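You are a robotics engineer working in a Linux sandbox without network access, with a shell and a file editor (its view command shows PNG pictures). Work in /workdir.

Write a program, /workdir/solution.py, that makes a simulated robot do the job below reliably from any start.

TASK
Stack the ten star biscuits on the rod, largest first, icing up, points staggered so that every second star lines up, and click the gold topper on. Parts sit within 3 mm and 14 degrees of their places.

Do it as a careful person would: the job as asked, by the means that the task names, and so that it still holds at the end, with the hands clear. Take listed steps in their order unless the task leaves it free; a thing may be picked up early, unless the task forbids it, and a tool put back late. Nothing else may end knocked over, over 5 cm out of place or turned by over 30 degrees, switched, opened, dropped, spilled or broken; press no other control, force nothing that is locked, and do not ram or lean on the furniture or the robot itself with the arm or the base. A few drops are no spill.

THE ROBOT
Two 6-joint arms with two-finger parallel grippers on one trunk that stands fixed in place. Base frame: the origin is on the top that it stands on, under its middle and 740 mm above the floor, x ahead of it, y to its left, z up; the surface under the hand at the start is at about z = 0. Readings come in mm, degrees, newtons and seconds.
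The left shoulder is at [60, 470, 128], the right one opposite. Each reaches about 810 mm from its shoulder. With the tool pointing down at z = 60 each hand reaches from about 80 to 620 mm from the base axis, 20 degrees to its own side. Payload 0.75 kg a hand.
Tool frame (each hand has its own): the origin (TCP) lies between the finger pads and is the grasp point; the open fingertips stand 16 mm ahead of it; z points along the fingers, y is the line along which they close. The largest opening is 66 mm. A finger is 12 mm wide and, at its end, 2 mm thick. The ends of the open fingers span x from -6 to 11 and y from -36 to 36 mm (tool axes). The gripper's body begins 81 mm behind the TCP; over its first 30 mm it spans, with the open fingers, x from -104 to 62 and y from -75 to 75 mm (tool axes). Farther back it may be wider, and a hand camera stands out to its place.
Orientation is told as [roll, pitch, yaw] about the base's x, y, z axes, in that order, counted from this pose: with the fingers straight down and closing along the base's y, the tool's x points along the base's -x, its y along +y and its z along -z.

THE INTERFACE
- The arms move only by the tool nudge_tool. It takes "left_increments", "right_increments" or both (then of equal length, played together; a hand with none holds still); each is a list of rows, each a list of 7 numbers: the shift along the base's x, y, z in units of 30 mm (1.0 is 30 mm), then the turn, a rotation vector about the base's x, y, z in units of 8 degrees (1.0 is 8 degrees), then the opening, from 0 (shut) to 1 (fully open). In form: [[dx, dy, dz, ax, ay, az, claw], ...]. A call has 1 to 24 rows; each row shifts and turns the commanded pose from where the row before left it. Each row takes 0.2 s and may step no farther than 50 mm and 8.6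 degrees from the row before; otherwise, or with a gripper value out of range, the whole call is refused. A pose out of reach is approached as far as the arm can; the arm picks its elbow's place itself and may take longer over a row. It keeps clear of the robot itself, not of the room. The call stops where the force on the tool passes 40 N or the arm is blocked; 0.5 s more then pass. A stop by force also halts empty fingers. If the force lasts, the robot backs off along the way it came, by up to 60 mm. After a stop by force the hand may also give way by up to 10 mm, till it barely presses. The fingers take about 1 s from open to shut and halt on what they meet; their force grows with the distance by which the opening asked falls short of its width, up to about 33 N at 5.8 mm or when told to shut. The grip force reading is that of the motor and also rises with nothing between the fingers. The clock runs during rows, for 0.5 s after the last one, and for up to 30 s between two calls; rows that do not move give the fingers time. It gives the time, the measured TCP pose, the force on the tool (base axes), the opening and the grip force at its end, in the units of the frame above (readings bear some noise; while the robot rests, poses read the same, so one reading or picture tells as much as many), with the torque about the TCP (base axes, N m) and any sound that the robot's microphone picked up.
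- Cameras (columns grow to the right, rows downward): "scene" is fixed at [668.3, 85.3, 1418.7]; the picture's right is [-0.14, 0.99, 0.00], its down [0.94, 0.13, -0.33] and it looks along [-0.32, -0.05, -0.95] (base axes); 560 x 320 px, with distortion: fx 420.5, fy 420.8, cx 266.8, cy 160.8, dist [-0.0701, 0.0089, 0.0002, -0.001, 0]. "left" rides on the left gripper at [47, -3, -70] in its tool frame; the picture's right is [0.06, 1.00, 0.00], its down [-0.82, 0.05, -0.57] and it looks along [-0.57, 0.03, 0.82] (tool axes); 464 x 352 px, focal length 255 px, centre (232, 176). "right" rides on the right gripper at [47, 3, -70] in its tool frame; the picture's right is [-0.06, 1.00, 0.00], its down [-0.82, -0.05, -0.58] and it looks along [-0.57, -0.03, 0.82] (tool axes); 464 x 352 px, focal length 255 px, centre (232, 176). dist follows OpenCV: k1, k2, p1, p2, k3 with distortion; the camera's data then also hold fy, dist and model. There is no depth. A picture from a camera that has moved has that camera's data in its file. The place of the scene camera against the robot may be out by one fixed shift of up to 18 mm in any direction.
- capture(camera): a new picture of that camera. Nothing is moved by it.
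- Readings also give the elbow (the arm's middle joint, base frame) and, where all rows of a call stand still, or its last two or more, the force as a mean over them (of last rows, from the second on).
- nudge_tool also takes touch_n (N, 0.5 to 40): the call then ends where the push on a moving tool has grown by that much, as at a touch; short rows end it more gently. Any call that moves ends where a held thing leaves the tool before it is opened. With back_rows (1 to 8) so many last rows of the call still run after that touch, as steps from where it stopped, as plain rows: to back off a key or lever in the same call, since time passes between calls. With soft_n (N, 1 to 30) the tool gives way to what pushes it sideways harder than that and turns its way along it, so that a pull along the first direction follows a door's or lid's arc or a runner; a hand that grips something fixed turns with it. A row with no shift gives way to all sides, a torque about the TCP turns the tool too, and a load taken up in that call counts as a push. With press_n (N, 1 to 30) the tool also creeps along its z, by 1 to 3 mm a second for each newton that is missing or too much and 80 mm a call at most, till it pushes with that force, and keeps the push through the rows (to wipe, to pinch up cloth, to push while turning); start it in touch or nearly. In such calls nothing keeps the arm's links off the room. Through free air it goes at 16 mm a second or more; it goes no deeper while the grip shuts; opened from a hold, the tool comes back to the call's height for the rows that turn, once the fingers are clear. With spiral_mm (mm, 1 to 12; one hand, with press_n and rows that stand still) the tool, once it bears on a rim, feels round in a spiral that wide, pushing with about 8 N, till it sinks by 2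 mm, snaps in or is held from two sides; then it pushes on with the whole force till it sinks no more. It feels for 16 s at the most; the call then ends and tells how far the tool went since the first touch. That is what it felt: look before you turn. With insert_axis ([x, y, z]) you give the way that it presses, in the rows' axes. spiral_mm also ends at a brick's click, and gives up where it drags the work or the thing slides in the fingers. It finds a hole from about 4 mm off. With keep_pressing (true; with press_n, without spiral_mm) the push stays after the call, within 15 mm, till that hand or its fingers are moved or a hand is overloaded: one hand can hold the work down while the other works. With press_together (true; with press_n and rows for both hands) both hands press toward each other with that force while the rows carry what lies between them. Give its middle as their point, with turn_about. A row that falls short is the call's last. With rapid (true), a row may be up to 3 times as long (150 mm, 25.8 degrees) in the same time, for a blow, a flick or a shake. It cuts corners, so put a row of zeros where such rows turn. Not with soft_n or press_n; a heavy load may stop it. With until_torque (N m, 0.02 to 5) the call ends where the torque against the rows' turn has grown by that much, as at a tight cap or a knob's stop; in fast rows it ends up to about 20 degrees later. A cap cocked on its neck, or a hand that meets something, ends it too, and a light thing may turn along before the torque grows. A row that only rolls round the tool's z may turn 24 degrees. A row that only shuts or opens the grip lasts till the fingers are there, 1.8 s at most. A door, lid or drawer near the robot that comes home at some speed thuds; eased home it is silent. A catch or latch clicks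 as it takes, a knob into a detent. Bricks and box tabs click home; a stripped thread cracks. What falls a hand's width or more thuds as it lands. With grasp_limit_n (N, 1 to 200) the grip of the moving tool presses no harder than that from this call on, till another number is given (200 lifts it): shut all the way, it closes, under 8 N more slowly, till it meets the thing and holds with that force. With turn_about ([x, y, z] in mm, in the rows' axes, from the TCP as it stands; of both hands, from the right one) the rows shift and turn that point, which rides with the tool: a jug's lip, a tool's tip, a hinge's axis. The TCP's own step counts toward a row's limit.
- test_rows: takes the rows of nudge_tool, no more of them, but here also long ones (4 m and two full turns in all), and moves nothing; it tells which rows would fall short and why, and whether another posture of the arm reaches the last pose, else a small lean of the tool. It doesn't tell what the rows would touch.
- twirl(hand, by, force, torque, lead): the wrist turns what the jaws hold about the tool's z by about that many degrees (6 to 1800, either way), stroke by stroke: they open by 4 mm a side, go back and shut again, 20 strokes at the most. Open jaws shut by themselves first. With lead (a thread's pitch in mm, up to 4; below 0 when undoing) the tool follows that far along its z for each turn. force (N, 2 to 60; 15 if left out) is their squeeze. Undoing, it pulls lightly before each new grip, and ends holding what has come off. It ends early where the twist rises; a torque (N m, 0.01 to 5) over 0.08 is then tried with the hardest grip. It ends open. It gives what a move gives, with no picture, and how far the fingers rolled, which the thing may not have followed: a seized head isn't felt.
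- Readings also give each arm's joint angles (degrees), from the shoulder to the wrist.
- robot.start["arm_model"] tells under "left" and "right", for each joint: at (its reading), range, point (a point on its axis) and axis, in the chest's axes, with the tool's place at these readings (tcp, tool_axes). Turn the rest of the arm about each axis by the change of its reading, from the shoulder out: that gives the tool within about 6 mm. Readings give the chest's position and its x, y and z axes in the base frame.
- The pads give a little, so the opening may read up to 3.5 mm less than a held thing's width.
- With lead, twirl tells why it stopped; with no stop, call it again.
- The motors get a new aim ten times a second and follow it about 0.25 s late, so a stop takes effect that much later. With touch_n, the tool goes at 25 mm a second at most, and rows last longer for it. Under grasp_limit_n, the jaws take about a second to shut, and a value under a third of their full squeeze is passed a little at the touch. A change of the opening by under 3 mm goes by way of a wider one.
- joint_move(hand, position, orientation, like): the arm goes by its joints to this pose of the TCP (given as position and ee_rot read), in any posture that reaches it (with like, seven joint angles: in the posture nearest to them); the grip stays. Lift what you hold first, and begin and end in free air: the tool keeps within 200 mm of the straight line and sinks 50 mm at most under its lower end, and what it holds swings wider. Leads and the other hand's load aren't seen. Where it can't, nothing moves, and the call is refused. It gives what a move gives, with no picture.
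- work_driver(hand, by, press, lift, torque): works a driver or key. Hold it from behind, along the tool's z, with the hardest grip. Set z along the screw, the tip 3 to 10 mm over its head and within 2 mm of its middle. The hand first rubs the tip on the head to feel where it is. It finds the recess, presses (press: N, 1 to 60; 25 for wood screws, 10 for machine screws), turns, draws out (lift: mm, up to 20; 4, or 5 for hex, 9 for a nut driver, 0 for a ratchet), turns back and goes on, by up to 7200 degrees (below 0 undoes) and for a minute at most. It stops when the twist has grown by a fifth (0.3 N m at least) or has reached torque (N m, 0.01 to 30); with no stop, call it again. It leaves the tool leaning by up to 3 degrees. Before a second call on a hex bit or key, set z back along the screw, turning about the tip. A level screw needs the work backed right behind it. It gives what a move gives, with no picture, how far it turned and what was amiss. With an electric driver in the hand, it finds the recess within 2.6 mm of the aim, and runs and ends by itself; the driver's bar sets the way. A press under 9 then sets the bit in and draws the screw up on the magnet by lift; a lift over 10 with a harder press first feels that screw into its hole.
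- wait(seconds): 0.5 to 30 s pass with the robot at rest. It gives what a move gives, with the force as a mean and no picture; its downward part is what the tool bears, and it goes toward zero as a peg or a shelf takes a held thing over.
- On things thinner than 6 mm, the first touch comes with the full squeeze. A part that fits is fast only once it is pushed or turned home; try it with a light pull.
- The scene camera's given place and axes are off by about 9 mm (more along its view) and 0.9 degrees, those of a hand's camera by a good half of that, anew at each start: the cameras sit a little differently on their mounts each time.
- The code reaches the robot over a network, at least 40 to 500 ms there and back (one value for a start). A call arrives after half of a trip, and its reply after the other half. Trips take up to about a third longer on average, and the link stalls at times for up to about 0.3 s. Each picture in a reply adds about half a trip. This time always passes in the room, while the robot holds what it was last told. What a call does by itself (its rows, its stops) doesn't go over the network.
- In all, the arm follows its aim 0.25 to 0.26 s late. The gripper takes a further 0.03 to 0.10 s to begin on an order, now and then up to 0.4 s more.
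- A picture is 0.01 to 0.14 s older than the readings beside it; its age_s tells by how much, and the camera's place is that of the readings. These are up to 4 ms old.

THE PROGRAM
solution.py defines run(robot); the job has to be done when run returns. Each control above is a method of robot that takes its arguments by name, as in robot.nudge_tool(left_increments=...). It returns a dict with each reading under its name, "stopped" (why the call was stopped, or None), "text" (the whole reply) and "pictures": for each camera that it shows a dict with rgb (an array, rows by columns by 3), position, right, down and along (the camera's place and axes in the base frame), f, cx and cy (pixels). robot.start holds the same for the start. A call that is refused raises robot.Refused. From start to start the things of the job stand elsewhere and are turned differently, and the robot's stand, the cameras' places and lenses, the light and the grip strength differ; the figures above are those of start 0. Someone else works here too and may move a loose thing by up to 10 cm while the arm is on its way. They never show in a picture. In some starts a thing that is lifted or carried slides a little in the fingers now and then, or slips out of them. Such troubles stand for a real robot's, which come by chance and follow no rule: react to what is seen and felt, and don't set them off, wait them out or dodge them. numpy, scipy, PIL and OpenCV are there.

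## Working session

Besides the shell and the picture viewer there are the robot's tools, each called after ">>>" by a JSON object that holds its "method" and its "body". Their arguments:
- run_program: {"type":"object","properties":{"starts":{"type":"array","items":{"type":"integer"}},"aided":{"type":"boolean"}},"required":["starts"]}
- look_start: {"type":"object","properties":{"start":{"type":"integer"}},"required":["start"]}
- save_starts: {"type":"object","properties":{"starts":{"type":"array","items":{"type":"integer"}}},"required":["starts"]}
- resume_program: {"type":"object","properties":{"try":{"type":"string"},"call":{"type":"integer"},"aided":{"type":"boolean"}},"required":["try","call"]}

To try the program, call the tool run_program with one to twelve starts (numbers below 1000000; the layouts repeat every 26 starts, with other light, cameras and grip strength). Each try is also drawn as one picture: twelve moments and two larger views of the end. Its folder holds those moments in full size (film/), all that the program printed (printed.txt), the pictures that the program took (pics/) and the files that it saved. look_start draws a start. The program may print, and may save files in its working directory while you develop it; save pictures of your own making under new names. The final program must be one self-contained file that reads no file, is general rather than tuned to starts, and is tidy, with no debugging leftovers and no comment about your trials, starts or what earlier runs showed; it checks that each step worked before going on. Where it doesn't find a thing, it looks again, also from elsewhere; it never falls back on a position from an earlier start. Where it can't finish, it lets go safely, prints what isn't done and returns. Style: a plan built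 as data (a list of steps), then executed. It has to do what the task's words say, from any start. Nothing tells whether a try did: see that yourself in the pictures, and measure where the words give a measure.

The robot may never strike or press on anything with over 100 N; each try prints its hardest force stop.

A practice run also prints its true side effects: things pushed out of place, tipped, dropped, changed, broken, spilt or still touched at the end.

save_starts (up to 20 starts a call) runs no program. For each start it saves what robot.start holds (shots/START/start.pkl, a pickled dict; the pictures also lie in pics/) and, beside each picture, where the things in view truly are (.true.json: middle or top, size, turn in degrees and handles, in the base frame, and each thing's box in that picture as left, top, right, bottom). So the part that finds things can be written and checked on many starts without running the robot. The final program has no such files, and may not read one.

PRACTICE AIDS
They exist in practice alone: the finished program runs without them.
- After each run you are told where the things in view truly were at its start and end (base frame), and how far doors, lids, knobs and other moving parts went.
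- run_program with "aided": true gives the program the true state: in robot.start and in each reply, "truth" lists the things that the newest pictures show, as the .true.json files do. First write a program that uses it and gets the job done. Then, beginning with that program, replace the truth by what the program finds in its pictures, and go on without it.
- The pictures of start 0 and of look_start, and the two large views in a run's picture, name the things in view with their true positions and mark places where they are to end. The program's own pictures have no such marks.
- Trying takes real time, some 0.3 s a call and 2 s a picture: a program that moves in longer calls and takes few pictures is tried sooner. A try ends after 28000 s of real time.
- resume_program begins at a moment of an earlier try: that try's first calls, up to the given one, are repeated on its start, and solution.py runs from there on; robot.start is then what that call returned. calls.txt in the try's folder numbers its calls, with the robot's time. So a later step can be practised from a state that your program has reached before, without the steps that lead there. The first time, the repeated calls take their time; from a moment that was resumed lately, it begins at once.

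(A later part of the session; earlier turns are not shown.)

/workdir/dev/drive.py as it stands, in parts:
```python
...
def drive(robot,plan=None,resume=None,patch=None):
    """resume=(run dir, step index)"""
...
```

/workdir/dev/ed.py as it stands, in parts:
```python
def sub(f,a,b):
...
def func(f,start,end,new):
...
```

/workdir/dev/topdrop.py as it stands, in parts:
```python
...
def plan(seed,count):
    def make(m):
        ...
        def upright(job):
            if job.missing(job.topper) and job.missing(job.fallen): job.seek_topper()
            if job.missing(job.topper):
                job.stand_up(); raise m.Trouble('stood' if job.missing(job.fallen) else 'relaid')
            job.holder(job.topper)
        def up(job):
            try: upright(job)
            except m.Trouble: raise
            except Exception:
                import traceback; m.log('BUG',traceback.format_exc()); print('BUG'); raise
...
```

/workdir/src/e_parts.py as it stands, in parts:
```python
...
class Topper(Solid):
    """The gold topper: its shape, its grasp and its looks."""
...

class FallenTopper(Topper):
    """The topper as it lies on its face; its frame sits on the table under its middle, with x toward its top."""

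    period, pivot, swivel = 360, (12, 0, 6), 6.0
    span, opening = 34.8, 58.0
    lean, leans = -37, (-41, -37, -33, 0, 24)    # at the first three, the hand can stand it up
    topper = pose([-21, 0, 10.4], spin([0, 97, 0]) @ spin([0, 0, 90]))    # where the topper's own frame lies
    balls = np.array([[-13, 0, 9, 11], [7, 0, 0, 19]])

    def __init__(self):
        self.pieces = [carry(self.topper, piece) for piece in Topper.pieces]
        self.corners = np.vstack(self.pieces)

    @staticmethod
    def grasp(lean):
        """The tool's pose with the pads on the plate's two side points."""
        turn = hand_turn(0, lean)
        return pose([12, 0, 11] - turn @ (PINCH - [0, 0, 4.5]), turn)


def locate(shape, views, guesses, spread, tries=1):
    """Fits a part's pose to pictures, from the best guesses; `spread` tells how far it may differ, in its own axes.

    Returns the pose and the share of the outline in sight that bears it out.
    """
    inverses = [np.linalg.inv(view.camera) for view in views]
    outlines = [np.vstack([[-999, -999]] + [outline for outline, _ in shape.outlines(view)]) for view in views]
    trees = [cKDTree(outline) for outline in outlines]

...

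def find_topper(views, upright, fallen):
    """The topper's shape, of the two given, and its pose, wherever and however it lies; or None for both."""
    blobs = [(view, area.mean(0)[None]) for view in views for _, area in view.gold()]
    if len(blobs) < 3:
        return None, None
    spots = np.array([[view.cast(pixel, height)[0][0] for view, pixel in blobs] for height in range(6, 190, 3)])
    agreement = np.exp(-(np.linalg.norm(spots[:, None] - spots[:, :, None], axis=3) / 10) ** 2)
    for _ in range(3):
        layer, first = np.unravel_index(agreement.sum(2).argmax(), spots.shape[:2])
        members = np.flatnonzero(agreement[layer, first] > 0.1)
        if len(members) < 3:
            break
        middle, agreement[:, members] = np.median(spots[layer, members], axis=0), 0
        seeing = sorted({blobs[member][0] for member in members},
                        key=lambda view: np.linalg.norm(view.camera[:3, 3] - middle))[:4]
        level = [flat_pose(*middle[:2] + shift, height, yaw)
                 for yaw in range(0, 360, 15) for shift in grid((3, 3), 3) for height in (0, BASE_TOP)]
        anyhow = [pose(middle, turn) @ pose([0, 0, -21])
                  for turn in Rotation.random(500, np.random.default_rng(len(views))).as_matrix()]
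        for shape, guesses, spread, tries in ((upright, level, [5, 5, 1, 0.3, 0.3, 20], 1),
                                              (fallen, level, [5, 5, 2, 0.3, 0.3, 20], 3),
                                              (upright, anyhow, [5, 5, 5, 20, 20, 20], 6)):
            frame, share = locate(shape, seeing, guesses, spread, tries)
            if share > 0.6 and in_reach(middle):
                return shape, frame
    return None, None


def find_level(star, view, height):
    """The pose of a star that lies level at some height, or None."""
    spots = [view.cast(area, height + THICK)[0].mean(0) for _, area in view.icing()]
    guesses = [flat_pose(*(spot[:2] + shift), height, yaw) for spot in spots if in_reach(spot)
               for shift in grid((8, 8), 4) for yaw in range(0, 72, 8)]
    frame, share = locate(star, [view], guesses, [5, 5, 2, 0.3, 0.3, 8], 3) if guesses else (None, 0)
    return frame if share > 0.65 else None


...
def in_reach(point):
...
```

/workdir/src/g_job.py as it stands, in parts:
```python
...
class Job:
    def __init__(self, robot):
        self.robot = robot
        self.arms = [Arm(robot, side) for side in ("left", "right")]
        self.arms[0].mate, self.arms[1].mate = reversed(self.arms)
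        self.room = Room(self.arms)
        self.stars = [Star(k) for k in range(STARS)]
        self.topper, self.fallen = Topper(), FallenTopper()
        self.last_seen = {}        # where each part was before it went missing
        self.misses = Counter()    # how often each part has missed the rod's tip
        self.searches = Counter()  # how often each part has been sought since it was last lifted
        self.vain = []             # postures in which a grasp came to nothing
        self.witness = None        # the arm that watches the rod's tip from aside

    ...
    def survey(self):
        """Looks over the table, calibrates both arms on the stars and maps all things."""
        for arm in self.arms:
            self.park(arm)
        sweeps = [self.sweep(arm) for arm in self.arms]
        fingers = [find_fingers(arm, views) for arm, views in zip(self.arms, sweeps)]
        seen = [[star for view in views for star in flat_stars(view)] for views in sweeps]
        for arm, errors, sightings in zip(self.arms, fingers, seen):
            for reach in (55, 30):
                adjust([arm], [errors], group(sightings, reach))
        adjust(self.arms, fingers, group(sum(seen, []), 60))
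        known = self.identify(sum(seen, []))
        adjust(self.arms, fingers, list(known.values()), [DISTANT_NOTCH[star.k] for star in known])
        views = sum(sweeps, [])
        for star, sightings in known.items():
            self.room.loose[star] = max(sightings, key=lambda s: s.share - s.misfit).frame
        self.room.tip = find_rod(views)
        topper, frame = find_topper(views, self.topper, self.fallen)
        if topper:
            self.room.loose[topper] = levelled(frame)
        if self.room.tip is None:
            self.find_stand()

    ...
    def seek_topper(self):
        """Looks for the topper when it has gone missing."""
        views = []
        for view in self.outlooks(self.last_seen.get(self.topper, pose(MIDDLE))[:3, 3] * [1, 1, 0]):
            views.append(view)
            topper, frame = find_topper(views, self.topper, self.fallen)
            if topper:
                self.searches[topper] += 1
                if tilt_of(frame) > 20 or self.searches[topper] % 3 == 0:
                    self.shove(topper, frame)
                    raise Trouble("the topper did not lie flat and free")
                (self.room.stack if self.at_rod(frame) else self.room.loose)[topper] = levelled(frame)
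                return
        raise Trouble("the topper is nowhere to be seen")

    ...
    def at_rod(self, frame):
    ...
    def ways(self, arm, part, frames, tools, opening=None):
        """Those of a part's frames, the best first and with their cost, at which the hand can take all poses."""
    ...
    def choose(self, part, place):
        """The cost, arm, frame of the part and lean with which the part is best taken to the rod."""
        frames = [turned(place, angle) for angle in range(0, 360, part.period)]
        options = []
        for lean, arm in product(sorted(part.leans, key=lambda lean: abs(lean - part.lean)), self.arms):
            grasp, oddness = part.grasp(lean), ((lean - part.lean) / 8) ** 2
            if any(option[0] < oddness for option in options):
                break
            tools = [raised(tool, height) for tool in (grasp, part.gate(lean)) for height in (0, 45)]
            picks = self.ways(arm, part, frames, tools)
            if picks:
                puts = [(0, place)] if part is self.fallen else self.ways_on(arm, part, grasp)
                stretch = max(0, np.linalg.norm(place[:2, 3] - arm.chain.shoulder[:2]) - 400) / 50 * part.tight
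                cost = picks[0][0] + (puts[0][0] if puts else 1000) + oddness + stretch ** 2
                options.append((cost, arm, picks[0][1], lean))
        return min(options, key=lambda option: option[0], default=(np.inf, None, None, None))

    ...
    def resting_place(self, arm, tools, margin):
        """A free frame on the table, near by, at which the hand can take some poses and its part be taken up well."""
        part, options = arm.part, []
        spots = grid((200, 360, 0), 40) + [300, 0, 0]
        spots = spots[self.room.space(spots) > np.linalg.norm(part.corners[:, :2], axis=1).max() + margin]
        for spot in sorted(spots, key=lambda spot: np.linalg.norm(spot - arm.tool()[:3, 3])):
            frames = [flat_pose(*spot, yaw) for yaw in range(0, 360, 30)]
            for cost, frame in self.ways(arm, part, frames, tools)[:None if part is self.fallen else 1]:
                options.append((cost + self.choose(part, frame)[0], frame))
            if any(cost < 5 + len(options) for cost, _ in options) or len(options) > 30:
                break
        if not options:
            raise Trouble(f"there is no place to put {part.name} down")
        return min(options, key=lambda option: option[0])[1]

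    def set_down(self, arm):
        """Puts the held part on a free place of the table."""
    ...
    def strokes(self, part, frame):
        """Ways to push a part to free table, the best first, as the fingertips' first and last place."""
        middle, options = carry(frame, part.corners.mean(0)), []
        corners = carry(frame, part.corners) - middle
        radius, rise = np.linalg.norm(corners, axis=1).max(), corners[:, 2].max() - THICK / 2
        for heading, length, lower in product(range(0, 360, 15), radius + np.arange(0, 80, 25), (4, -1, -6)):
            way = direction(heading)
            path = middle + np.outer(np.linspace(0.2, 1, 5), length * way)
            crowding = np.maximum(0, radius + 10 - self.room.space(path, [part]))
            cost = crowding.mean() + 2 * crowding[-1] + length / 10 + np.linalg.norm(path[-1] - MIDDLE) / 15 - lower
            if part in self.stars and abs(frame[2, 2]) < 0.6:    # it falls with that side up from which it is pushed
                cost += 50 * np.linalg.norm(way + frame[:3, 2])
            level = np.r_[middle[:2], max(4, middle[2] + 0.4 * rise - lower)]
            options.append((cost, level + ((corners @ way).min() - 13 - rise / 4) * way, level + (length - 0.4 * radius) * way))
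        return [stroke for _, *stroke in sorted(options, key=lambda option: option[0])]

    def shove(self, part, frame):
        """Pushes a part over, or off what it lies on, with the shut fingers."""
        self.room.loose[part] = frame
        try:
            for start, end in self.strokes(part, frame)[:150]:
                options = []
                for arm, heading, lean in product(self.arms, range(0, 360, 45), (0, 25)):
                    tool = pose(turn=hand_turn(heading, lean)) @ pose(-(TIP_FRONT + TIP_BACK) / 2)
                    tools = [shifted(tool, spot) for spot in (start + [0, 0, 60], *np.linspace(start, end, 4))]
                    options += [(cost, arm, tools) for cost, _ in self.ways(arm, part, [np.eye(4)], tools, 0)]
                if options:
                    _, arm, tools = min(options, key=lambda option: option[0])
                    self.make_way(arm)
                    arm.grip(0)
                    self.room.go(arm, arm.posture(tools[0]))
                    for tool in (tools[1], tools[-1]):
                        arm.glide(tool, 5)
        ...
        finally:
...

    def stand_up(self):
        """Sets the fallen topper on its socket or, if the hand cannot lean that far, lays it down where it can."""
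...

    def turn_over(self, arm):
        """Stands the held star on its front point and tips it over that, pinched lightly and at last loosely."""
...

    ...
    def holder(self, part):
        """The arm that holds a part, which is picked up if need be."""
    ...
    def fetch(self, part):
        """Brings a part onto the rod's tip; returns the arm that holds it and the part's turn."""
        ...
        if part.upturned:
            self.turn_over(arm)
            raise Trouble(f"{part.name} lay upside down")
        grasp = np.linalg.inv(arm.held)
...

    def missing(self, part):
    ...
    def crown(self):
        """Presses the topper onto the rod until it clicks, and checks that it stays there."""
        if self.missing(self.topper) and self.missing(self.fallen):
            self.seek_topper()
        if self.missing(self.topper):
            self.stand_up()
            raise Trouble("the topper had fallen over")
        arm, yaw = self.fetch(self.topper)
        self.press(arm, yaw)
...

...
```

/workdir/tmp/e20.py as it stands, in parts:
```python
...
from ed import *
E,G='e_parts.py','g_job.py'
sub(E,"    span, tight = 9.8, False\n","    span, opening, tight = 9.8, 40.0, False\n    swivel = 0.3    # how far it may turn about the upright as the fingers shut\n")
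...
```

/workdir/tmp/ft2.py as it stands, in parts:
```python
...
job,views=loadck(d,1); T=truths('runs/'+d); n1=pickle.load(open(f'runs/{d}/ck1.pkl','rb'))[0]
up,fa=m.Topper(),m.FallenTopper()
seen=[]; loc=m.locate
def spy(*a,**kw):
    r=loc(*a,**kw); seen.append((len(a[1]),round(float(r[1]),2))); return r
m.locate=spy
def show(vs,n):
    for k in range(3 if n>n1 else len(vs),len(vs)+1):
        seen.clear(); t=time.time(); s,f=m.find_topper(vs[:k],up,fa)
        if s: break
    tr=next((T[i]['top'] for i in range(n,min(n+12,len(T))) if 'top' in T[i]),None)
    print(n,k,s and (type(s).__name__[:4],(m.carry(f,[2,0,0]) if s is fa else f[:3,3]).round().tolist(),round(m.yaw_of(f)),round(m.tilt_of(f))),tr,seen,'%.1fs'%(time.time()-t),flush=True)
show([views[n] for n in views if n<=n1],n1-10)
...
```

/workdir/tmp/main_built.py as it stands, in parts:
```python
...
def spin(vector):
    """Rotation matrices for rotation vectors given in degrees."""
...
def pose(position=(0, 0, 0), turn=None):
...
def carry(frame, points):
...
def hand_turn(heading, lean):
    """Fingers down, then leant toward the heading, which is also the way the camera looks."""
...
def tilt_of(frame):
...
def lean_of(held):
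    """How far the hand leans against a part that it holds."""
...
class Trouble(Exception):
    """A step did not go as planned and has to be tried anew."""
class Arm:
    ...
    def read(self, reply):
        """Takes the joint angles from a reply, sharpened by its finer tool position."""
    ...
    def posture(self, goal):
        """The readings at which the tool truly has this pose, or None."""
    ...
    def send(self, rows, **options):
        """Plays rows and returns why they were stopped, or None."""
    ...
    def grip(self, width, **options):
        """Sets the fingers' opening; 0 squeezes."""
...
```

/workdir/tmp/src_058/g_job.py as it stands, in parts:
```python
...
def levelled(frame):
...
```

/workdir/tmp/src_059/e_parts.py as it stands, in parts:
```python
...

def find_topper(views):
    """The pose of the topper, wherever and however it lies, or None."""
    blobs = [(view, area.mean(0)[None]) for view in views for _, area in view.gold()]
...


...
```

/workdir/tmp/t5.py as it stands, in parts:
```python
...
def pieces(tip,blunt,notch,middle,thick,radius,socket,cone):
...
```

```bash
cd /workdir && python dev/lt.py 060_start137 183 194 top | cut -c1-170; echo; python dev/lt.py 060_start137 70 90 top | cut -c1-170; echo;  python dev/lt.py 060_start139 213 222 top | cut -c1-170; echo; python dev/lt.py 060_start136 68 78 top | cut -c1-170
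```

```text
[186] T [169.9 384.5 -1. 0. 0.2 -51.6] 0.25 in hand [159.7 228.5 -202.4 12.1 -45.1 -18.1] w 65.9 || 165 389 15 -54 75 | 293 105 77 -4 0
[186] T [172. 393.6 1.8 -0.1 -0.1 -38.6] 0.45 in hand [153.6 236. -201.7 13.6 -45. -1.6] w 65.9
[186] T [157.8 406.3 10.3 61. 42.9 124.2] 0.98 in hand [134. 235.3 -209.1 19. 33.3 -169.4] w 65.9
[187] grip 0.0 -> 0.0 21.7
[189] glide z=34.2 err [3.2 -6.3 67.7 -1.5 -0.3 0.5] F [7.2 -1.2 4.3]
[191] glide z=34.2 err [8.3 -1.6 68.8 -0.5 -1.2 -0.1] F [0.1 4.2 2.2]
[192] glide z=118.9 err [-0.5 -1.9 1.1 0.2 -0.5 -0.1] F [1.1 -1.5 -8.2]
[193] glide z=165.0 err [-0.6 -0.3 -0.3 -0.3 -0.5 -0.2] F [3.4 -1.5 -6.9]
[193] SHOVED T [150. 328. 17.]
[193] TROUBLE T did not lie flat and free
[194] glide z=180.7 err [0.3 -0.1 1.1 -0. -0.1 0.] F [0.3 -1.8 -6.3]

[72] T [228.1 373.4 -2.3 0.2 0. 136.] 0.40 in hand [194.2 -66.2 -236.5 -11.3 -43.8 -147.] w 65.9 || 228 368 15 139 75 | 293 105 77 -4 0
[72] T [232.9 368.5 2.5 -0.1 -0.2 -40.] 0.57 in hand [195.9 -62. -229.4 -11.2 -44.1 37.] w 65.9
[72] T [216.3 382.4 10.6 50.3 57.3 137.9] 0.99 in hand [175.4 -71.5 -234.3 -32.3 37.6 172.2] w 65.9
[73] grip 0.0 -> 0.1 21.0
[76] glide z=33.7 err [0.8 -1.7 -0.1 0.2 0.1 -0.6] F [1.6 -0.4 5.8]
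[77] glide z=33.7 err [-4.9 -4.8 -0.3 -0.5 0.9 -0.3] F [-10.3 17.5 22.1]
[78] glide z=49.6 err [3. 5.9 0.2 1.1 -0.2 0.4] F [0.4 -1.2 -9.1]
[79] glide z=90.8 err [1.1 1. -0.3 0. -0.1 0.6] F [0.3 -1.8 -8.6]
[79] SHOVED T [229. 354. 17.]
[79] TROUBLE T did not lie flat and free
[80] glide z=106.5 err [-0. 0.5 0.6 0. -0.1 0.5] F [0.7 -0.8 -8.]
[81] glide z=148.1 err [-0.6 0.3 0.2 -0. -0.1 0.3] F [1.4 -2. -7.1]
[87] T [238.3 340.6 -1.5 0. -0.1 -39.8] 0.41 in hand [110.8 -12.6 -310.2 16.6 -38.9 -78.] w 66.0 || 231 342 15 -172 73 | 293 105 77 -4 0
[87] T [234.4 339.4 3.1 -0.2 -0.2 -51.9] 0.63 in hand [104.9 -11.9 -308.7 17.2 -38.5 -87.5] w 66.0
[87] choose T left [234.44 339.38 3.13 0. 0. -51.9] lean -33 cost 3.1
[89] T [231.5 341.2 3.1 -0.1 -0.1 -54.2] 0.26 in hand [59.7 1.5 -60.5 -1. -57.6 -4.5] w 66.0 || 231 342 15 -172 73 | 293 105 77 -4 0
[89] TROUBLE T is not where it was
[90] glide z=101.9 err [2.5 0.2 1.2 -0.1 -0.6 -0.5] F [0.1 -0.2 -7.8]

[213] T [-0.8 320.3 1.8 -0.9 -0.4 -2.4] 1.00 in hand [-13.2 -2.2 -86.2 -0.9 -0.2 1.7] w 66.2 || 6 323 8 -94 97 | 243 57 77 0 0
[214] glide z=43.0 err [1.6 2.1 33. 0.3 -1. -1.7] F [-0.6 0.1 7.8]
[215] T [-1. 320.5 1.4 -0.9 -0.5 -2.3] 0.96 in hand [-14.2 -2.9 -74.2 -1.2 0.4 1.8] w 57.9 || 6 323 8 -94 97 | 243 57 77 0 0
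[216] glide z=24.1 err [7.7 1.5 49.9 0.2 -1.9 -1.7] F [-3.4 -1.7 10.3]
[218] plunge 0.0 err [24.9 14.4 75.9 9.2 -10.6 -4.1] F [-0.5 2.2 9.7]
[219] grip 0.0 -> 0.1 21.0
[220] glide z=140.7 err [-21.8 -39.3 46.9 -15.8 9.2 -0.5] F [-2.3 -0.9 -9.6]
[221] T [-36.8 284.8 84.3 -13.3 12.5 -4.2] 0.00 in hand [-55.8 -33.5 -91.4 -10.3 11. 2.6] w 0.1 || 6 323 8 -94 97 | 243 57 77 0 0
[221] TROUBLE T is not in the hand as it was
[222] grip 0.0 -> 0.1 22.0

[71] T [58.2 148.9 0.9 -0.1 -0.2 -84.2] 0.50 in hand [227.8 -26.9 -212.8 11.9 -43.7 -48.8] w 66.0 || 46 141 8 162 97 | 251 28 77 -54 0
[71] T [56. 150.2 18.2 -0. 0. 93.4] 0.38 in hand [214.4 -31.3 -202.3 12.1 -43.5 129.4] w 66.0
[71] T [58.2 157.3 3.5 38.6 -7.1 153.8] 0.83 in hand [221.2 -21.1 -213.4 46.3 -20.1 -163.2] w 66.0
[72] grip 0.0 -> 0.0 25.3
[74] glide z=37.9 err [-0.1 1.7 4.6 -0.4 -0.6 0.5] F [-1. -2.7 5.3]
[75] glide z=37.9 err [0.5 -0.3 -2.9 0.1 0.1 -0.] F [-0.7 10.8 -0.5]
[76] glide z=51.0 err [0.3 -1.1 3.2 -0.4 -0.1 0.] F [-0.3 1.6 -9.4]
[77] glide z=99.2 err [2.3 -1.8 2.1 -0.5 -0.4 0.1] F [0.2 1.2 -8.4]
[77] SHOVED T [71. 138. 21.]
[77] TROUBLE T did not lie flat and free
[78] glide z=117.2 err [0.2 -0.1 0.9 -0. -0. 0.] F [1.5 0.9 -9.]
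```

```bash
cd /workdir && cat > tmp/e21.py <<'EOF'
import sys; sys.path.insert(0,'dev')
from ed import *
E,G='e_parts.py','g_job.py'
func(E,"class FallenTopper","def locate",'''class FallenTopper(Topper):
    """The topper at rest with some tilt and roll; its frame sits on the table under it, with x toward its top."""

    upturned, opening = True, 58.0
    period, pivot, swivel = 360, (12, 0, 6), 6.0
    lean, leans = -37, (-41, -37, -33, 0, 24)    # at the first three, the hand can stand it up

    def __init__(self, tilt, roll):
        turn = spin([0, tilt, 0]) @ spin([0, 0, roll])
        self.socket = pose([-20.5, 0, -(Topper.corners @ turn[2]).min()], turn)    # the upright topper's frame
        self.pieces = [carry(self.socket, piece) for piece in Topper.pieces]
        self.corners = np.vstack(self.pieces)
        self.balls = np.c_[carry(self.socket, Topper.balls[:, :3]), Topper.balls[:, 3]]
        self.span = np.ptp(np.vstack(self.pieces[1:])[:, 1])

    @staticmethod
    def grasp(lean):
        """The tool's pose with the pads on the plate, where its side points are."""
        turn = hand_turn(0, lean)
        return pose([12, 0, 11] - turn @ (PINCH - [0, 0, 4.5]), turn)


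UPRIGHT, ON_FACE, ON_EDGE = Topper(), FallenTopper(97, 90), FallenTopper(75, 0)


''')
sub(E,'''def find_topper(views, upright, fallen):
    """The topper's shape, of the two given, and its pose, wherever and however it lies; or None for both."""''',
'''def find_topper(views):
    """The topper's shape and pose, wherever and however it lies; the pose is None where it does not show."""''')
sub(E,"        return None, None\n    spots","        return UPRIGHT, None\n    spots")
func(E,"        for shape, guesses, spread, tries in ((upright","def find_level",'''        fits = [(shape, *locate(shape, seeing, level, [5, 5, 1.5, 0.3, 0.3, 20], 4)) for shape in (UPRIGHT, ON_FACE, ON_EDGE)]
        shape, frame, share = max(fits, key=lambda fit: fit[2])
        if share < 0.65:
            turns = Rotation.random(500, np.random.default_rng(len(views))).as_matrix()
            anyhow = [pose(middle, turn) @ pose([0, 0, -21]) for turn in turns]
            shape, (frame, share) = UPRIGHT, locate(UPRIGHT, seeing, anyhow, [5, 5, 5, 20, 20, 20], 6)
        if share > 0.6 and in_reach(middle):
            return shape, frame
    return UPRIGHT, None


''')
func(E,"        anyhow = [pose(middle, turn) @ pose([0, 0, -21])\n","        fits = [(shape","")
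sub(G,"self.topper, self.fallen = Topper(), FallenTopper()","self.topper = UPRIGHT")
sub(G,'''        topper, frame = find_topper(views, self.topper, self.fallen)
        if topper:
            self.room.loose[topper] = levelled(frame)
''','''        self.topper, frame = find_topper(views)
        if frame is not None:
            self.room.loose[self.topper] = levelled(frame)
''')
func(G,"            topper, frame = find_topper(views, self","        raise Trouble(\"the topper is nowhere",'''            self.topper, frame = find_topper(views)
            if frame is not None:
                self.searches[self.topper] += 1
                if tilt_of(frame) > 20 or self.searches[self.topper] % 2 == 0:
                    self.shove(self.topper, frame)
                    raise Trouble("the topper did not lie flat and free")
                (self.room.stack if self.at_rod(frame) else self.room.loose)[self.topper] = levelled(frame)
                return
''')
sub(G,"if part is self.fallen else self.ways_on","if part.upturned else self.ways_on")
sub(G,"[:None if part is self.fallen else 1]","[:None if part.upturned else 1]")
func(G,"    def stand_up","    def turn_over",'''    def stand_up(self, arm):
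        """Sets the held, fallen topper on its socket or, if the hand cannot lean that far, lays it down where it can."""
        if lean_of(arm.held) < arm.part.lean + 10:
            arm.held = arm.held @ arm.part.socket
            arm.part = self.topper = UPRIGHT
        self.set_down(arm)

''')
func(G,"        if self.missing(self.topper) and","        arm, yaw = self.fetch(self.topper)",'''        if self.missing(self.topper):
            self.seek_topper()
''')
sub(G,'''            self.turn_over(arm)
            raise Trouble(f"{part.name} lay upside down")''','''            (self.stand_up if part is self.topper else self.turn_over)(arm)
            raise Trouble(f"{part.name} was not the right way up")''')
sub(G,'''            if part in self.stars and abs(frame[2, 2]) < 0.6:    # it falls with that side up from which it is pushed
                cost += 50 * np.linalg.norm(way + frame[:3, 2])''','''            if part in self.stars and abs(frame[2, 2]) < 0.6:    # it falls with that side up from which it is pushed
                cost += 50 * np.linalg.norm(way + frame[:3, 2])''')
sub(G,'''for cost, _ in self.ways(arm, part, [np.eye(4)], tools, 0)]''','''for cost, _ in self.ways(arm, part, [np.eye(4)], tools, 0) if cost < 14]''')
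sub(G,'''                    arm.grip(0)
                    self.room.go(arm, arm.posture(tools[0]))
''','''                    self.vain.append(arm.posture(tools[0]))
                    arm.grip(0)
                    self.room.go(arm, self.vain[-1])
''')
sub(G,"# postures in which a grasp came to nothing","# postures that were tried since a part was last lifted")
EOF
python tmp/e21.py; python - <<'EOF'
s=open('/workdir/dev/topdrop.py').read()
a=s.index("            if job.missing(job.topper) and"); b=s.index("        def up(job)")
s=s[:a]+'''            if job.missing(job.topper): job.seek_topper()
            arm=job.holder(job.topper)
            if job.topper.upturned:
                e=job.topper is m.ON_EDGE; job.stand_up(arm); raise m.Trouble(('relaid' if job.topper.upturned else 'stood')+'E'*e)
'''+s[b:]
open('/workdir/dev/topdrop.py','w').write(s)
s=open('/workdir/tmp/ft2.py').read()
s=s.replace("up,fa=m.Topper(),m.FallenTopper()","").replace("(vs[:k],up,fa)","(vs[:k])").replace("if s: break","if f is not None: break").replace("s and (type(s).__name__[:4],","f is not None and ('UFE'[[m.UPRIGHT,m.ON_FACE,m.ON_EDGE].index(s)],").replace("s is fa","s.upturned").replace("ev[:6]","ev[:7]").replace("(len(a[1]),round(float(r[1]),2))","round(float(r[1]),2)")
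open('/workdir/tmp/ft2.py','w').write(s)
EOF
for s in 136 137; do (OMP_NUM_THREADS=1 timeout 500 python tmp/ft2.py 060_start$s > tmp/o$s.txt 2>&1 &) ; done; sleep 70; cat tmp/o13[67].txt | cut -c1-170
```

```text
42 24 ('U', [94.0, 179.0, 1.0], 160, 0) [ 86. 180.  23. 160.   0.] [0.97, 0.36, 0.41] 4.7s
62 3 ('F', [54.0, 141.0, 5.0], -108, 0) [ 46. 141.   8. 162.  97.] [0.53, 1.0, 0.38] 3.5s
77 3 ('F', [54.0, 140.0, 5.0], -108, 0) [ 46. 141.   8. 162.  97.] [0.52, 1.0, 0.46] 3.5s
133 3 ('E', [186.0, -56.0, -0.0], 128, 0) [178. -55.  15. 127.  75.] [0.5, 0.5, 0.96] 3.5s
148 5 ('F', [211.0, -52.0, 0.0], 109, 0) [ 204.  -51.    8. -160.   97.] [0.27, 0.92, 0.6] 3.6s
197 4 ('F', [180.0, -67.0, 1.0], 112, 0) [ 172.  -65.    8. -158.   97.] [0.42, 0.98, 0.64] 3.6s
242 4 False [ 241.   37.   37. -119.   75.] [] 0.0s
278 3 ('F', [229.0, 45.0, 22.0], -134, 0) [221.  46.  30. -44.  97.] [0.39, 0.97, 0.69] 3.6s
42 24 ('U', [221.0, 416.0, 1.0], 121, 0) [216. 417.  23. 121.   0.] [0.98, 0.24, 0.39] 4.8s
62 3 ('E', [233.0, 368.0, 1.0], -41, 0) [228. 368.  15. 139.  75.] [0.39, 0.57, 0.99] 3.5s
79 3 ('E', [236.0, 341.0, 1.0], -44, 0) [ 231.  342.   15. -172.   73.] [0.47, 0.62, 0.73] 3.5s
113 4 ('F', [226.0, 330.0, 2.0], -52, 0) [ 221.  331.    8. -142.   97.] [0.25, 0.91, 0.57] 3.6s
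130 4 ('F', [225.0, 287.0, 2.0], -53, 0) [ 220.  288.    8. -142.   97.] [0.26, 0.9, 0.56] 3.7s
169 6 ('E', [171.0, 388.0, 2.0], -54, 0) [165. 389.  15. -54.  75.] [0.4, 0.46, 0.97] 3.6s
193 4 ('E', [171.0, 388.0, 1.0], -54, 0) [165. 389.  15. -54.  75.] [0.41, 0.42, 0.97] 3.7s
210 4 ('E', [171.0, 388.0, 1.0], -54, 0) [165. 389.  15. -54.  75.] [0.43, 0.46, 0.97] 3.6s
```

```bash
cd /workdir && cat > tmp/e22.py <<'EOF'
import sys; sys.path.insert(0,'dev')
from ed import *
E,G='e_parts.py','g_job.py'
func(G,"            if frame is not None:\n                self.searches[self.topper]","        raise Trouble(\"the topper is nowhere",'''            if frame is None:
                continue
            self.searches[self.topper] += 1
            if tilt_of(frame) > 20 or self.searches[self.topper] % 4 == 0 or not self.choose(self.topper, frame)[1]:
                self.shove(self.topper, frame)
                raise Trouble("the topper did not lie flat and free")
            (self.room.stack if self.at_rod(frame) else self.room.loose)[self.topper] = levelled(frame)
            return
''')
EOF
python tmp/e22.py; cat dev/drop.py dev/loader.py
```

```text
"""drop rig: opens the fingers on the way to the rod, once for each chosen star"""
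import numpy as np
def patch(ks,seed):
    def p(m):
        rng=np.random.default_rng(seed); todo=set(ks); aim=m.Job.aim; send=m.Arm.send
        def aim2(job,arm,yaw):
            if getattr(arm.part,'k',None) in todo: todo.discard(arm.part.k); arm.drop=True
            return aim(job,arm,yaw)
        def send2(arm,rows,**o):
            if getattr(arm,'drop',False):
                arm.drop=False; i=max(0,int(len(rows)*rng.uniform(0.35,0.9))-1); m.log('DROP',arm.part.k,i,len(rows))
                c=min(1,(arm.width+14)/66); rows=[list(r[:6])+[c if j>=i else r[6]] for j,r in enumerate(rows)]
                rows+=[[0]*6+[c]]*4; arm.claw=c
            return send(arm,rows,**o)
        m.Job.aim=aim2; m.Arm.send=send2
    return p
import sys; sys.path.insert(0,'/workdir/dev'); import drive
def run(robot): drive.drive(robot)
```

```bash
cd /workdir && cat > dev/drop2.py <<'EOF'
"""drop rig for the topper over the full stack"""
import numpy as np
def patch(seed,count=2):
    def p(m):
        rng=np.random.default_rng(seed); left=[count]; aim=m.Job.aim; send=m.Arm.send
        def aim2(job,arm,yaw):
            if arm.part is job.topper and left[0]>0: left[0]-=1; arm.drop=int(rng.choice([1,1,2,3])) if left[0]==0 else 1
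            return aim(job,arm,yaw)
        def send2(arm,rows,**o):
            if getattr(arm,'drop',0):
                arm.drop-=1
                if arm.drop==0:
                    i=max(0,int(len(rows)*rng.uniform(0.2,0.9))-1); m.log('DROP',i,len(rows))
                    c=min(1,(arm.width+14)/66); rows=[list(r[:6])+[c if j>=i else r[6]] for j,r in enumerate(rows)]
                    rows+=[[0]*6+[c]]*3+[[0]*7]
            return send(arm,rows,**o)
        m.Job.aim=aim2; m.Arm.send=send2
    return p
EOF
cat > solution.py <<'EOF'
import sys; sys.path.insert(0,'/workdir/dev'); import drive, drop2
def run(robot):
    s=round(robot.start['left_position'][0]*10+robot.start['left_position'][1]*70)
    drive.QUIET[0]=6
    drive.drive(robot,patch=drop2.patch(s))
EOF
timeout 500 python dev/dry.py 3 2>&1 | tail -5 | cut -c1-200
```

```text
3 r27(cost 4) l30 l24 r30 l18 r18 l18 r18 r18 r18 r8
```

>>> {"method": "run_program", "body": {"starts": [141,142,143,144,145,146,147,148,149,150], "aided": true}}

```text
start 141: the program ran to its end; ended at 848 s after 560 calls; force stops 0; side effects: none; picture: runs/061_start141/film.png
truly, at the start (base frame, mm): biscuit tree stand middle [260.0, 40.0, 77.0], turned -25.0 degrees; iced star biscuit middle [311.0, -359.0, 6.0], turned 0.0 degrees; iced star biscuit middle [252.0, 220.0, 6.0], turned 22.0 degrees; iced star biscuit middle [403.0, 435.0, 6.0], turned 42.0 degrees; iced star biscuit middle [530.0, -73.0, 6.0], turned 85.0 degrees; iced star biscuit middle [488.0, 212.0, 6.0], turned 82.0 degrees; iced star biscuit middle [281.0, -198.0, 6.0], turned 126.0 degrees; iced star biscuit middle [469.0, 92.0, 6.0], turned -36.0 degrees; iced star biscuit middle [69.0, -147.0, 6.0], turned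 102.0 degrees; iced star biscuit middle [392.0, 204.0, 6.0], turned -115.0 degrees; iced star biscuit middle [456.0, -269.0, 6.0], turned 121.0 degrees; star topper middle [572.0, 205.0, 23.0], turned -10.0 degrees; dough coaster middle [200.0, -825.0, 3.0], turned -90.0 degrees; disc rest middle [370.0, -940.0, 9.0], turned -90.0 degrees
truly, at the end (base frame, mm): biscuit tree stand middle [259.0, 39.0, 77.0], turned -25.0 degrees; iced star biscuit middle [258.0, 44.0, 28.0], turned 15.0 degrees; iced star biscuit middle [255.0, 42.0, 40.0], turned 54.0 degrees; iced star biscuit middle [264.0, 41.0, 52.0], turned -55.0 degrees; iced star biscuit middle [256.0, 37.0, 64.0], turned 123.0 degrees; iced star biscuit middle [256.0, 39.0, 76.0], turned 88.0 degrees; iced star biscuit middle [257.0, 37.0, 88.0], turned 125.0 degrees; iced star biscuit middle [262.0, 40.0, 100.0], turned -56.0 degrees; iced star biscuit middle [258.0, 37.0, 112.0], turned 125.0 degrees; iced star biscuit middle [261.0, 38.0, 124.0], turned -127.0 degrees; iced star biscuit middle [260.0, 37.0, 136.0], turned -163.0 degrees; star topper middle [259.0, 39.0, 166.0], turned 120.0 degrees

start 142: the program ran to its end; ended at 1320 s after 597 calls; force stops 0; side effects: none; picture: runs/061_start142/film.png
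truly, at the start (base frame, mm): biscuit tree stand middle [196.0, -40.0, 77.0], turned -96.0 degrees; iced star biscuit middle [108.0, -319.0, 6.0], turned -19.0 degrees; iced star biscuit middle [189.0, 143.0, 6.0], turned 100.0 degrees; iced star biscuit middle [367.0, 387.0, 6.0], turned -167.0 degrees; iced star biscuit middle [288.0, -203.0, 6.0], turned 77.0 degrees; iced star biscuit middle [189.0, 354.0, 6.0], turned -172.0 degrees; iced star biscuit middle [292.0, -375.0, 6.0], turned -143.0 degrees; iced star biscuit middle [431.0, 28.0, 6.0], turned -148.0 degrees; iced star biscuit middle [348.0, -83.0, 6.0], turned 62.0 degrees; iced star biscuit middle [461.0, 230.0, 6.0], turned 27.0 degrees; iced star biscuit middle [434.0, -116.0, 6.0], turned -130.0 degrees; star topper middle [85.0, 157.0, 23.0], turned -125.0 degrees
truly, at the end (base frame, mm): biscuit tree stand middle [196.0, -41.0, 77.0], turned -96.0 degrees; iced star biscuit middle [191.0, -42.0, 28.0], turned 101.0 degrees; iced star biscuit middle [192.0, -45.0, 40.0], turned 137.0 degrees; iced star biscuit middle [195.0, -46.0, 52.0], turned 173.0 degrees; iced star biscuit middle [193.0, -44.0, 64.0], turned 137.0 degrees; iced star biscuit middle [199.0, -43.0, 76.0], turned -115.0 degrees; iced star biscuit middle [196.0, -38.0, 88.0], turned -7.0 degrees; iced star biscuit middle [195.0, -44.0, 100.0], turned 173.0 degrees; iced star biscuit middle [193.0, -40.0, 112.0], turned 65.0 degrees; iced star biscuit middle [197.0, -39.0, 124.0], turned -43.0 degrees; iced star biscuit middle [197.0, -41.0, 136.0], turned -80.0 degrees; star topper middle [111.0, -22.0, 8.0], turned -179.0 degrees
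gave up at crown [] Trouble('the topper did not lie flat and free')

start 143: the program ran to its end; ended at 924 s after 609 calls; force stops 0; side effects: none; picture: runs/061_start143/film.png
truly, at the start (base frame, mm): biscuit tree stand middle [238.0, -64.0, 77.0], turned -73.0 degrees; iced star biscuit middle [275.0, -454.0, 6.0], turned -82.0 degrees; iced star biscuit middle [294.0, 147.0, 6.0], turned -38.0 degrees; iced star biscuit middle [513.0, 254.0, 6.0], turned 142.0 degrees; iced star biscuit middle [395.0, -173.0, 6.0], turned -74.0 degrees; iced star biscuit middle [430.0, 106.0, 6.0], turned -90.0 degrees; iced star biscuit middle [132.0, -249.0, 6.0], turned -155.0 degrees; iced star biscuit middle [603.0, -101.0, 6.0], turned -142.0 degrees; iced star biscuit middle [420.0, -285.0, 6.0], turned -175.0 degrees; iced star biscuit middle [229.0, 292.0, 6.0], turned 162.0 degrees; iced star biscuit middle [421.0, 21.0, 6.0], turned -44.0 degrees; star topper middle [380.0, 354.0, 23.0], turned 101.0 degrees
truly, at the end (base frame, mm): biscuit tree stand middle [238.0, -63.0, 77.0], turned -73.0 degrees; iced star biscuit middle [237.0, -69.0, 28.0], turned -177.0 degrees; iced star biscuit middle [237.0, -59.0, 40.0], turned 1.0 degrees; iced star biscuit middle [233.0, -65.0, 52.0], turned 109.0 degrees; iced star biscuit middle [238.0, -59.0, 64.0], turned 1.0 degrees; iced star biscuit middle [241.0, -64.0, 76.0], turned -106.0 degrees; iced star biscuit middle [238.0, -59.0, 88.0], turned 2.0 degrees; iced star biscuit middle [241.0, -64.0, 100.0], turned -106.0 degrees; iced star biscuit middle [239.0, -65.0, 112.0], turned -145.0 degrees; iced star biscuit middle [236.0, -61.0, 124.0], turned 38.0 degrees; iced star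 biscuit middle [238.0, -62.0, 136.0], turned 1.0 degrees; star topper middle [238.0, -63.0, 166.0], turned 60.0 degrees; separator plate middle [180.0, 800.0, 24.0], turned -90.0 degrees

start 144: the program ran to its end; ended at 1214 s after 725 calls; force stops 0; side effects: none; picture: runs/061_start144/film.png
truly, at the start (base frame, mm): biscuit tree stand middle [268.0, -31.0, 77.0], turned 8.0 degrees; iced star biscuit middle [309.0, -296.0, 6.0], turned 97.0 degrees; iced star biscuit middle [239.0, 168.0, 6.0], turned 101.0 degrees; iced star biscuit middle [407.0, 214.0, 6.0], turned -154.0 degrees; iced star biscuit middle [149.0, -201.0, 6.0], turned 102.0 degrees; iced star biscuit middle [141.0, 303.0, 6.0], turned -173.0 degrees; iced star biscuit middle [460.0, -390.0, 6.0], turned -10.0 degrees; iced star biscuit middle [519.0, 21.0, 6.0], turned 127.0 degrees; iced star biscuit middle [517.0, -148.0, 6.0], turned -65.0 degrees; iced star biscuit middle [293.0, 392.0, 6.0], turned 20.0 degrees; iced star biscuit middle [618.0, 58.0, 6.0], turned -83.0 degrees; star topper middle [108.0, 196.0, 23.0], turned 109.0 degrees
truly, at the end (base frame, mm): biscuit tree stand middle [265.0, -34.0, 77.0], turned 8.0 degrees; iced star biscuit middle [259.0, -34.0, 28.0], turned 96.0 degrees; iced star biscuit middle [261.0, -37.0, 40.0], turned 132.0 degrees; iced star biscuit middle [264.0, -38.0, 52.0], turned 168.0 degrees; iced star biscuit middle [262.0, -36.0, 64.0], turned 132.0 degrees; iced star biscuit middle [263.0, -30.0, 76.0], turned 24.0 degrees; iced star biscuit middle [262.0, -32.0, 88.0], turned 60.0 degrees; iced star biscuit middle [262.0, -33.0, 100.0], turned 94.0 degrees; iced star biscuit middle [265.0, -31.0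, 112.0], turned -14.0 degrees; iced star biscuit middle [264.0, -31.0, 124.0], turned 24.0 degrees; iced star biscuit middle [267.0, -33.0, 136.0], turned -86.0 degrees; star topper middle [265.0, -34.0, 166.0], turned -75.0 degrees; separator plate middle [180.0, 800.0, 24.0], turned -90.0 degrees

start 145: the program ran to its end; ended at 1084 s after 664 calls; force stops 0; side effects: none; picture: runs/061_start145/film.png
truly, at the start (base frame, mm): biscuit tree stand middle [286.0, 33.0, 77.0], turned 101.0 degrees; iced star biscuit middle [156.0, -303.0, 6.0], turned -60.0 degrees; iced star biscuit middle [280.0, 251.0, 6.0], turned 7.0 degrees; iced star biscuit middle [481.0, 360.0, 6.0], turned -158.0 degrees; iced star biscuit middle [527.0, -83.0, 6.0], turned -173.0 degrees; iced star biscuit middle [221.0, 494.0, 6.0], turned 11.0 degrees; iced star biscuit middle [324.0, -170.0, 6.0], turned 3.0 degrees; iced star biscuit middle [601.0, 157.0, 6.0], turned 103.0 degrees; iced star biscuit middle [422.0, -250.0, 6.0], turned -56.0 degrees; iced star biscuit middle [419.0, 162.0, 6.0], turned -53.0 degrees; iced star biscuit middle [496.0, 63.0, 6.0], turned 149.0 degrees; star topper middle [71.0, 188.0, 23.0], turned -91.0 degrees
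truly, at the end (base frame, mm): biscuit tree stand middle [285.0, 30.0, 77.0], turned 101.0 degrees; iced star biscuit middle [283.0, 25.0, 28.0], turned 156.0 degrees; iced star biscuit middle [289.0, 30.0, 40.0], turned -96.0 degrees; iced star biscuit middle [283.0, 26.0, 52.0], turned 156.0 degrees; iced star biscuit middle [286.0, 26.0, 64.0], turned -168.0 degrees; iced star biscuit middle [281.0, 30.0, 76.0], turned 84.0 degrees; iced star biscuit middle [282.0, 32.0, 88.0], turned 48.0 degrees; iced star biscuit middle [282.0, 30.0, 100.0], turned 81.0 degrees; iced star biscuit middle [286.0, 33.0, 112.0], turned -23.0 degrees; iced star biscuit middle [287.0, 31.0, 124.0], turned -59.0 degrees; iced star biscuit middle [282.0, 29.0, 136.0], turned 119.0 degrees; star topper middle [285.0, 30.0, 166.0], turned -61.0 degrees

start 146: the program ran to its end; ended at 898 s after 546 calls; force stops 0; side effects: none; picture: runs/061_start146/film.png
truly, at the start (base frame, mm): biscuit tree stand middle [290.0, -25.0, 77.0], turned -94.0 degrees; iced star biscuit middle [254.0, -463.0, 6.0], turned 96.0 degrees; iced star biscuit middle [107.0, 146.0, 6.0], turned 92.0 degrees; iced star biscuit middle [373.0, 383.0, 6.0], turned 166.0 degrees; iced star biscuit middle [405.0, -217.0, 6.0], turned -85.0 degrees; iced star biscuit middle [597.0, 140.0, 6.0], turned -125.0 degrees; iced star biscuit middle [255.0, -274.0, 6.0], turned -137.0 degrees; iced star biscuit middle [416.0, 112.0, 6.0], turned -126.0 degrees; iced star biscuit middle [146.0, -257.0, 6.0], turned 60.0 degrees; iced star biscuit middle [417.0, -20.0, 6.0], turned -59.0 degrees; iced star biscuit middle [512.0, -265.0, 6.0], turned 119.0 degrees; star topper middle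 [303.0, 163.0, 23.0], turned 82.0 degrees
truly, at the end (base frame, mm): biscuit tree stand middle [291.0, -26.0, 77.0], turned -94.0 degrees; iced star biscuit middle [285.0, -25.0, 28.0], turned 86.0 degrees; iced star biscuit middle [286.0, -22.0, 40.0], turned 50.0 degrees; iced star biscuit middle [285.0, -25.0, 52.0], turned 87.0 degrees; iced star biscuit middle [292.0, -22.0, 64.0], turned -21.0 degrees; iced star biscuit middle [293.0, -28.0, 76.0], turned -129.0 degrees; iced star biscuit middle [291.0, -29.0, 88.0], turned -165.0 degrees; iced star biscuit middle [292.0, -27.0, 100.0], turned -129.0 degrees; iced star biscuit middle [291.0, -28.0, 112.0], turned -165.0 degrees; iced star biscuit middle [292.0, -28.0, 124.0], turned -129.0 degrees; iced star biscuit middle [291.0, -27.0, 136.0], turned -165.0 degrees; star topper middle [291.0, -26.0, 166.0], turned 120.0 degrees; separator plate middle [180.0, 800.0, 24.0], turned -90.0 degrees

start 147: the program ran to its end; ended at 1021 s after 664 calls; force stops 0; side effects: none; picture: runs/061_start147/film.png
truly, at the start (base frame, mm): biscuit tree stand middle [257.0, -20.0, 77.0], turned -89.0 degrees; iced star biscuit middle [242.0, -345.0, 6.0], turned 162.0 degrees; iced star biscuit middle [78.0, 125.0, 6.0], turned 160.0 degrees; iced star biscuit middle [340.0, 285.0, 6.0], turned 1.0 degrees; iced star biscuit middle [497.0, -157.0, 6.0], turned 169.0 degrees; iced star biscuit middle [291.0, 137.0, 6.0], turned -30.0 degrees; iced star biscuit middle [266.0, -216.0, 6.0], turned 89.0 degrees; iced star biscuit middle [515.0, -12.0, 6.0], turned 138.0 degrees; iced star biscuit middle [486.0, -430.0, 6.0], turned 134.0 degrees; iced star biscuit middle [411.0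, 42.0, 6.0], turned -90.0 degrees; iced star biscuit middle [389.0, -26.0, 6.0], turned -132.0 degrees; star topper middle [103.0, -45.0, 23.0], turned -117.0 degrees
truly, at the end (base frame, mm): biscuit tree stand middle [255.0, -21.0, 77.0], turned -89.0 degrees; iced star biscuit middle [250.0, -23.0, 28.0], turned 112.0 degrees; iced star biscuit middle [252.0, -25.0, 40.0], turned 148.0 degrees; iced star biscuit middle [260.0, -22.0, 52.0], turned -103.0 degrees; iced star biscuit middle [259.0, -24.0, 64.0], turned -139.0 degrees; iced star biscuit middle [257.0, -17.0, 76.0], turned -32.0 degrees; iced star biscuit middle [253.0, -23.0, 88.0], turned 148.0 degrees; iced star biscuit middle [252.0, -22.0, 100.0], turned 112.0 degrees; iced star biscuit middle [257.0, -23.0, 112.0], turned -140.0 degrees; iced star biscuit middle [258.0, -22.0, 124.0], turned -104.0 degrees; iced star biscuit middle [256.0, -22.0, 136.0], turned -140.0 degrees; star topper middle [256.0, -21.0, 166.0], turned -75.0 degrees

start 148: the program ran to its end; ended at 1000 s after 618 calls; force stops 0; side effects: none; picture: runs/061_start148/film.png
truly, at the start (base frame, mm): biscuit tree stand middle [261.0, -4.0, 77.0], turned -91.0 degrees; iced star biscuit middle [57.0, -295.0, 6.0], turned -176.0 degrees; iced star biscuit middle [198.0, 161.0, 6.0], turned -91.0 degrees; iced star biscuit middle [370.0, 377.0, 6.0], turned -86.0 degrees; iced star biscuit middle [296.0, -157.0, 6.0], turned 120.0 degrees; iced star biscuit middle [153.0, 345.0, 6.0], turned -19.0 degrees; iced star biscuit middle [249.0, -354.0, 6.0], turned -108.0 degrees; iced star biscuit middle [510.0, 107.0, 6.0], turned 161.0 degrees; iced star biscuit middle [349.0, -434.0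, 6.0], turned 139.0 degrees; iced star biscuit middle [382.0, 153.0, 6.0], turned 13.0 degrees; iced star biscuit middle [405.0, -204.0, 6.0], turned 105.0 degrees; star topper middle [110.0, -54.0, 23.0], turned 179.0 degrees
truly, at the end (base frame, mm): biscuit tree stand middle [260.0, -5.0, 77.0], turned -91.0 degrees; iced star biscuit middle [254.0, -7.0, 28.0], turned 112.0 degrees; iced star biscuit middle [264.0, -3.0, 40.0], turned -68.0 degrees; iced star biscuit middle [264.0, -5.0, 52.0], turned -103.0 degrees; iced star biscuit middle [258.0, -8.0, 64.0], turned 150.0 degrees; iced star biscuit middle [260.0, -8.0, 76.0], turned -174.0 degrees; iced star biscuit middle [262.0, -7.0, 88.0], turned -138.0 degrees; iced star biscuit middle [257.0, -6.0, 100.0], turned 115.0 degrees; iced star biscuit middle [262.0, -7.0, 112.0], turned -137.0 degrees; iced star biscuit middle [261.0, -2.0, 124.0], turned -29.0 degrees; iced star biscuit middle [259.0, -6.0, 136.0], turned 151.0 degrees; star topper middle [260.0, -5.0, 166.0], turned -106.0 degrees

start 149: the program ran to its end; ended at 972 s after 637 calls; force stops 0; side effects: none; picture: runs/061_start149/film.png
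truly, at the start (base frame, mm): biscuit tree stand middle [269.0, 73.0, 77.0], turned 84.0 degrees; iced star biscuit middle [34.0, -227.0, 6.0], turned -98.0 degrees; iced star biscuit middle [285.0, 259.0, 6.0], turned 54.0 degrees; iced star biscuit middle [464.0, 170.0, 6.0], turned -103.0 degrees; iced star biscuit middle [379.0, -106.0, 6.0], turned 53.0 degrees; iced star biscuit middle [275.0, 416.0, 6.0], turned 163.0 degrees; iced star biscuit middle [229.0, -121.0, 6.0], turned -68.0 degrees; iced star biscuit middle [447.0, 28.0, 6.0], turned -123.0 degrees; iced star biscuit middle [134.0, -349.0, 6.0], turned -36.0 degrees; iced star biscuit middle [400.0, 415.0, 6.0], turned 175.0 degrees; iced star biscuit middle [294.0, -257.0, 6.0], turned -29.0 degrees; star topper middle [429.0, 306.0, 23.0], turned 81.0 degrees
truly, at the end (base frame, mm): biscuit tree stand middle [274.0, 72.0, 77.0], turned 80.0 degrees; iced star biscuit middle [278.0, 75.0, 28.0], turned -60.0 degrees; iced star biscuit middle [275.0, 77.0, 40.0], turned -24.0 degrees; iced star biscuit middle [278.0, 69.0, 52.0], turned -132.0 degrees; iced star biscuit middle [270.0, 75.0, 64.0], turned 48.0 degrees; iced star biscuit middle [277.0, 69.0, 76.0], turned -132.0 degrees; iced star biscuit middle [277.0, 72.0, 88.0], turned -95.0 degrees; iced star biscuit middle [276.0, 70.0, 100.0], turned -131.0 degrees; iced star biscuit middle [272.0, 71.0, 112.0], turned 121.0 degrees; iced star biscuit middle [273.0, 70.0, 124.0], turned 157.0 degrees; iced star biscuit middle [275.0, 74.0, 136.0], turned -23.0 degrees; star topper middle [274.0, 72.0, 166.0], turned -59.0 degrees

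start 150: the program ran to its end; ended at 1025 s after 658 calls; force stops 0; side effects: none; picture: runs/061_start150/film.png
truly, at the start (base frame, mm): biscuit tree stand middle [276.0, -72.0, 77.0], turned -94.0 degrees; iced star biscuit middle [235.0, -418.0, 6.0], turned -30.0 degrees; iced star biscuit middle [279.0, 118.0, 6.0], turned 70.0 degrees; iced star biscuit middle [496.0, 212.0, 6.0], turned -69.0 degrees; iced star biscuit middle [508.0, -163.0, 6.0], turned -36.0 degrees; iced star biscuit middle [247.0, 290.0, 6.0], turned -99.0 degrees; iced star biscuit middle [238.0, -255.0, 6.0], turned 138.0 degrees; iced star biscuit middle [577.0, -11.0, 6.0], turned -61.0 degrees; iced star biscuit middle [504.0, -311.0, 6.0], turned -123.0 degrees; iced star biscuit middle [468.0, 100.0, 6.0], turned -19.0 degrees; iced star biscuit middle [406.0, -35.0, 6.0], turned 2.0 degrees; star topper middle [163.0, 63.0, 23.0], turned -84.0 degrees
truly, at the end (base frame, mm): biscuit tree stand middle [276.0, -74.0, 77.0], turned -94.0 degrees; iced star biscuit middle [278.0, -79.0, 28.0], turned -157.0 degrees; iced star biscuit middle [274.0, -70.0, 40.0], turned 24.0 degrees; iced star biscuit middle [280.0, -73.0, 52.0], turned -84.0 degrees; iced star biscuit middle [279.0, -71.0, 64.0], turned -48.0 degrees; iced star biscuit middle [277.0, -70.0, 76.0], turned -12.0 degrees; iced star biscuit middle [276.0, -77.0, 88.0], turned 168.0 degrees; iced star biscuit middle [277.0, -71.0, 100.0], turned -12.0 degrees; iced star biscuit middle [279.0, -75.0, 112.0], turned -120.0 degrees; iced star biscuit middle [277.0, -71.0, 124.0], turned -12.0 degrees; iced star biscuit middle [277.0, -72.0, 136.0], turned -48.0 degrees; star topper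 middle [276.0, -74.0, 166.0], turned 59.0 degrees
```

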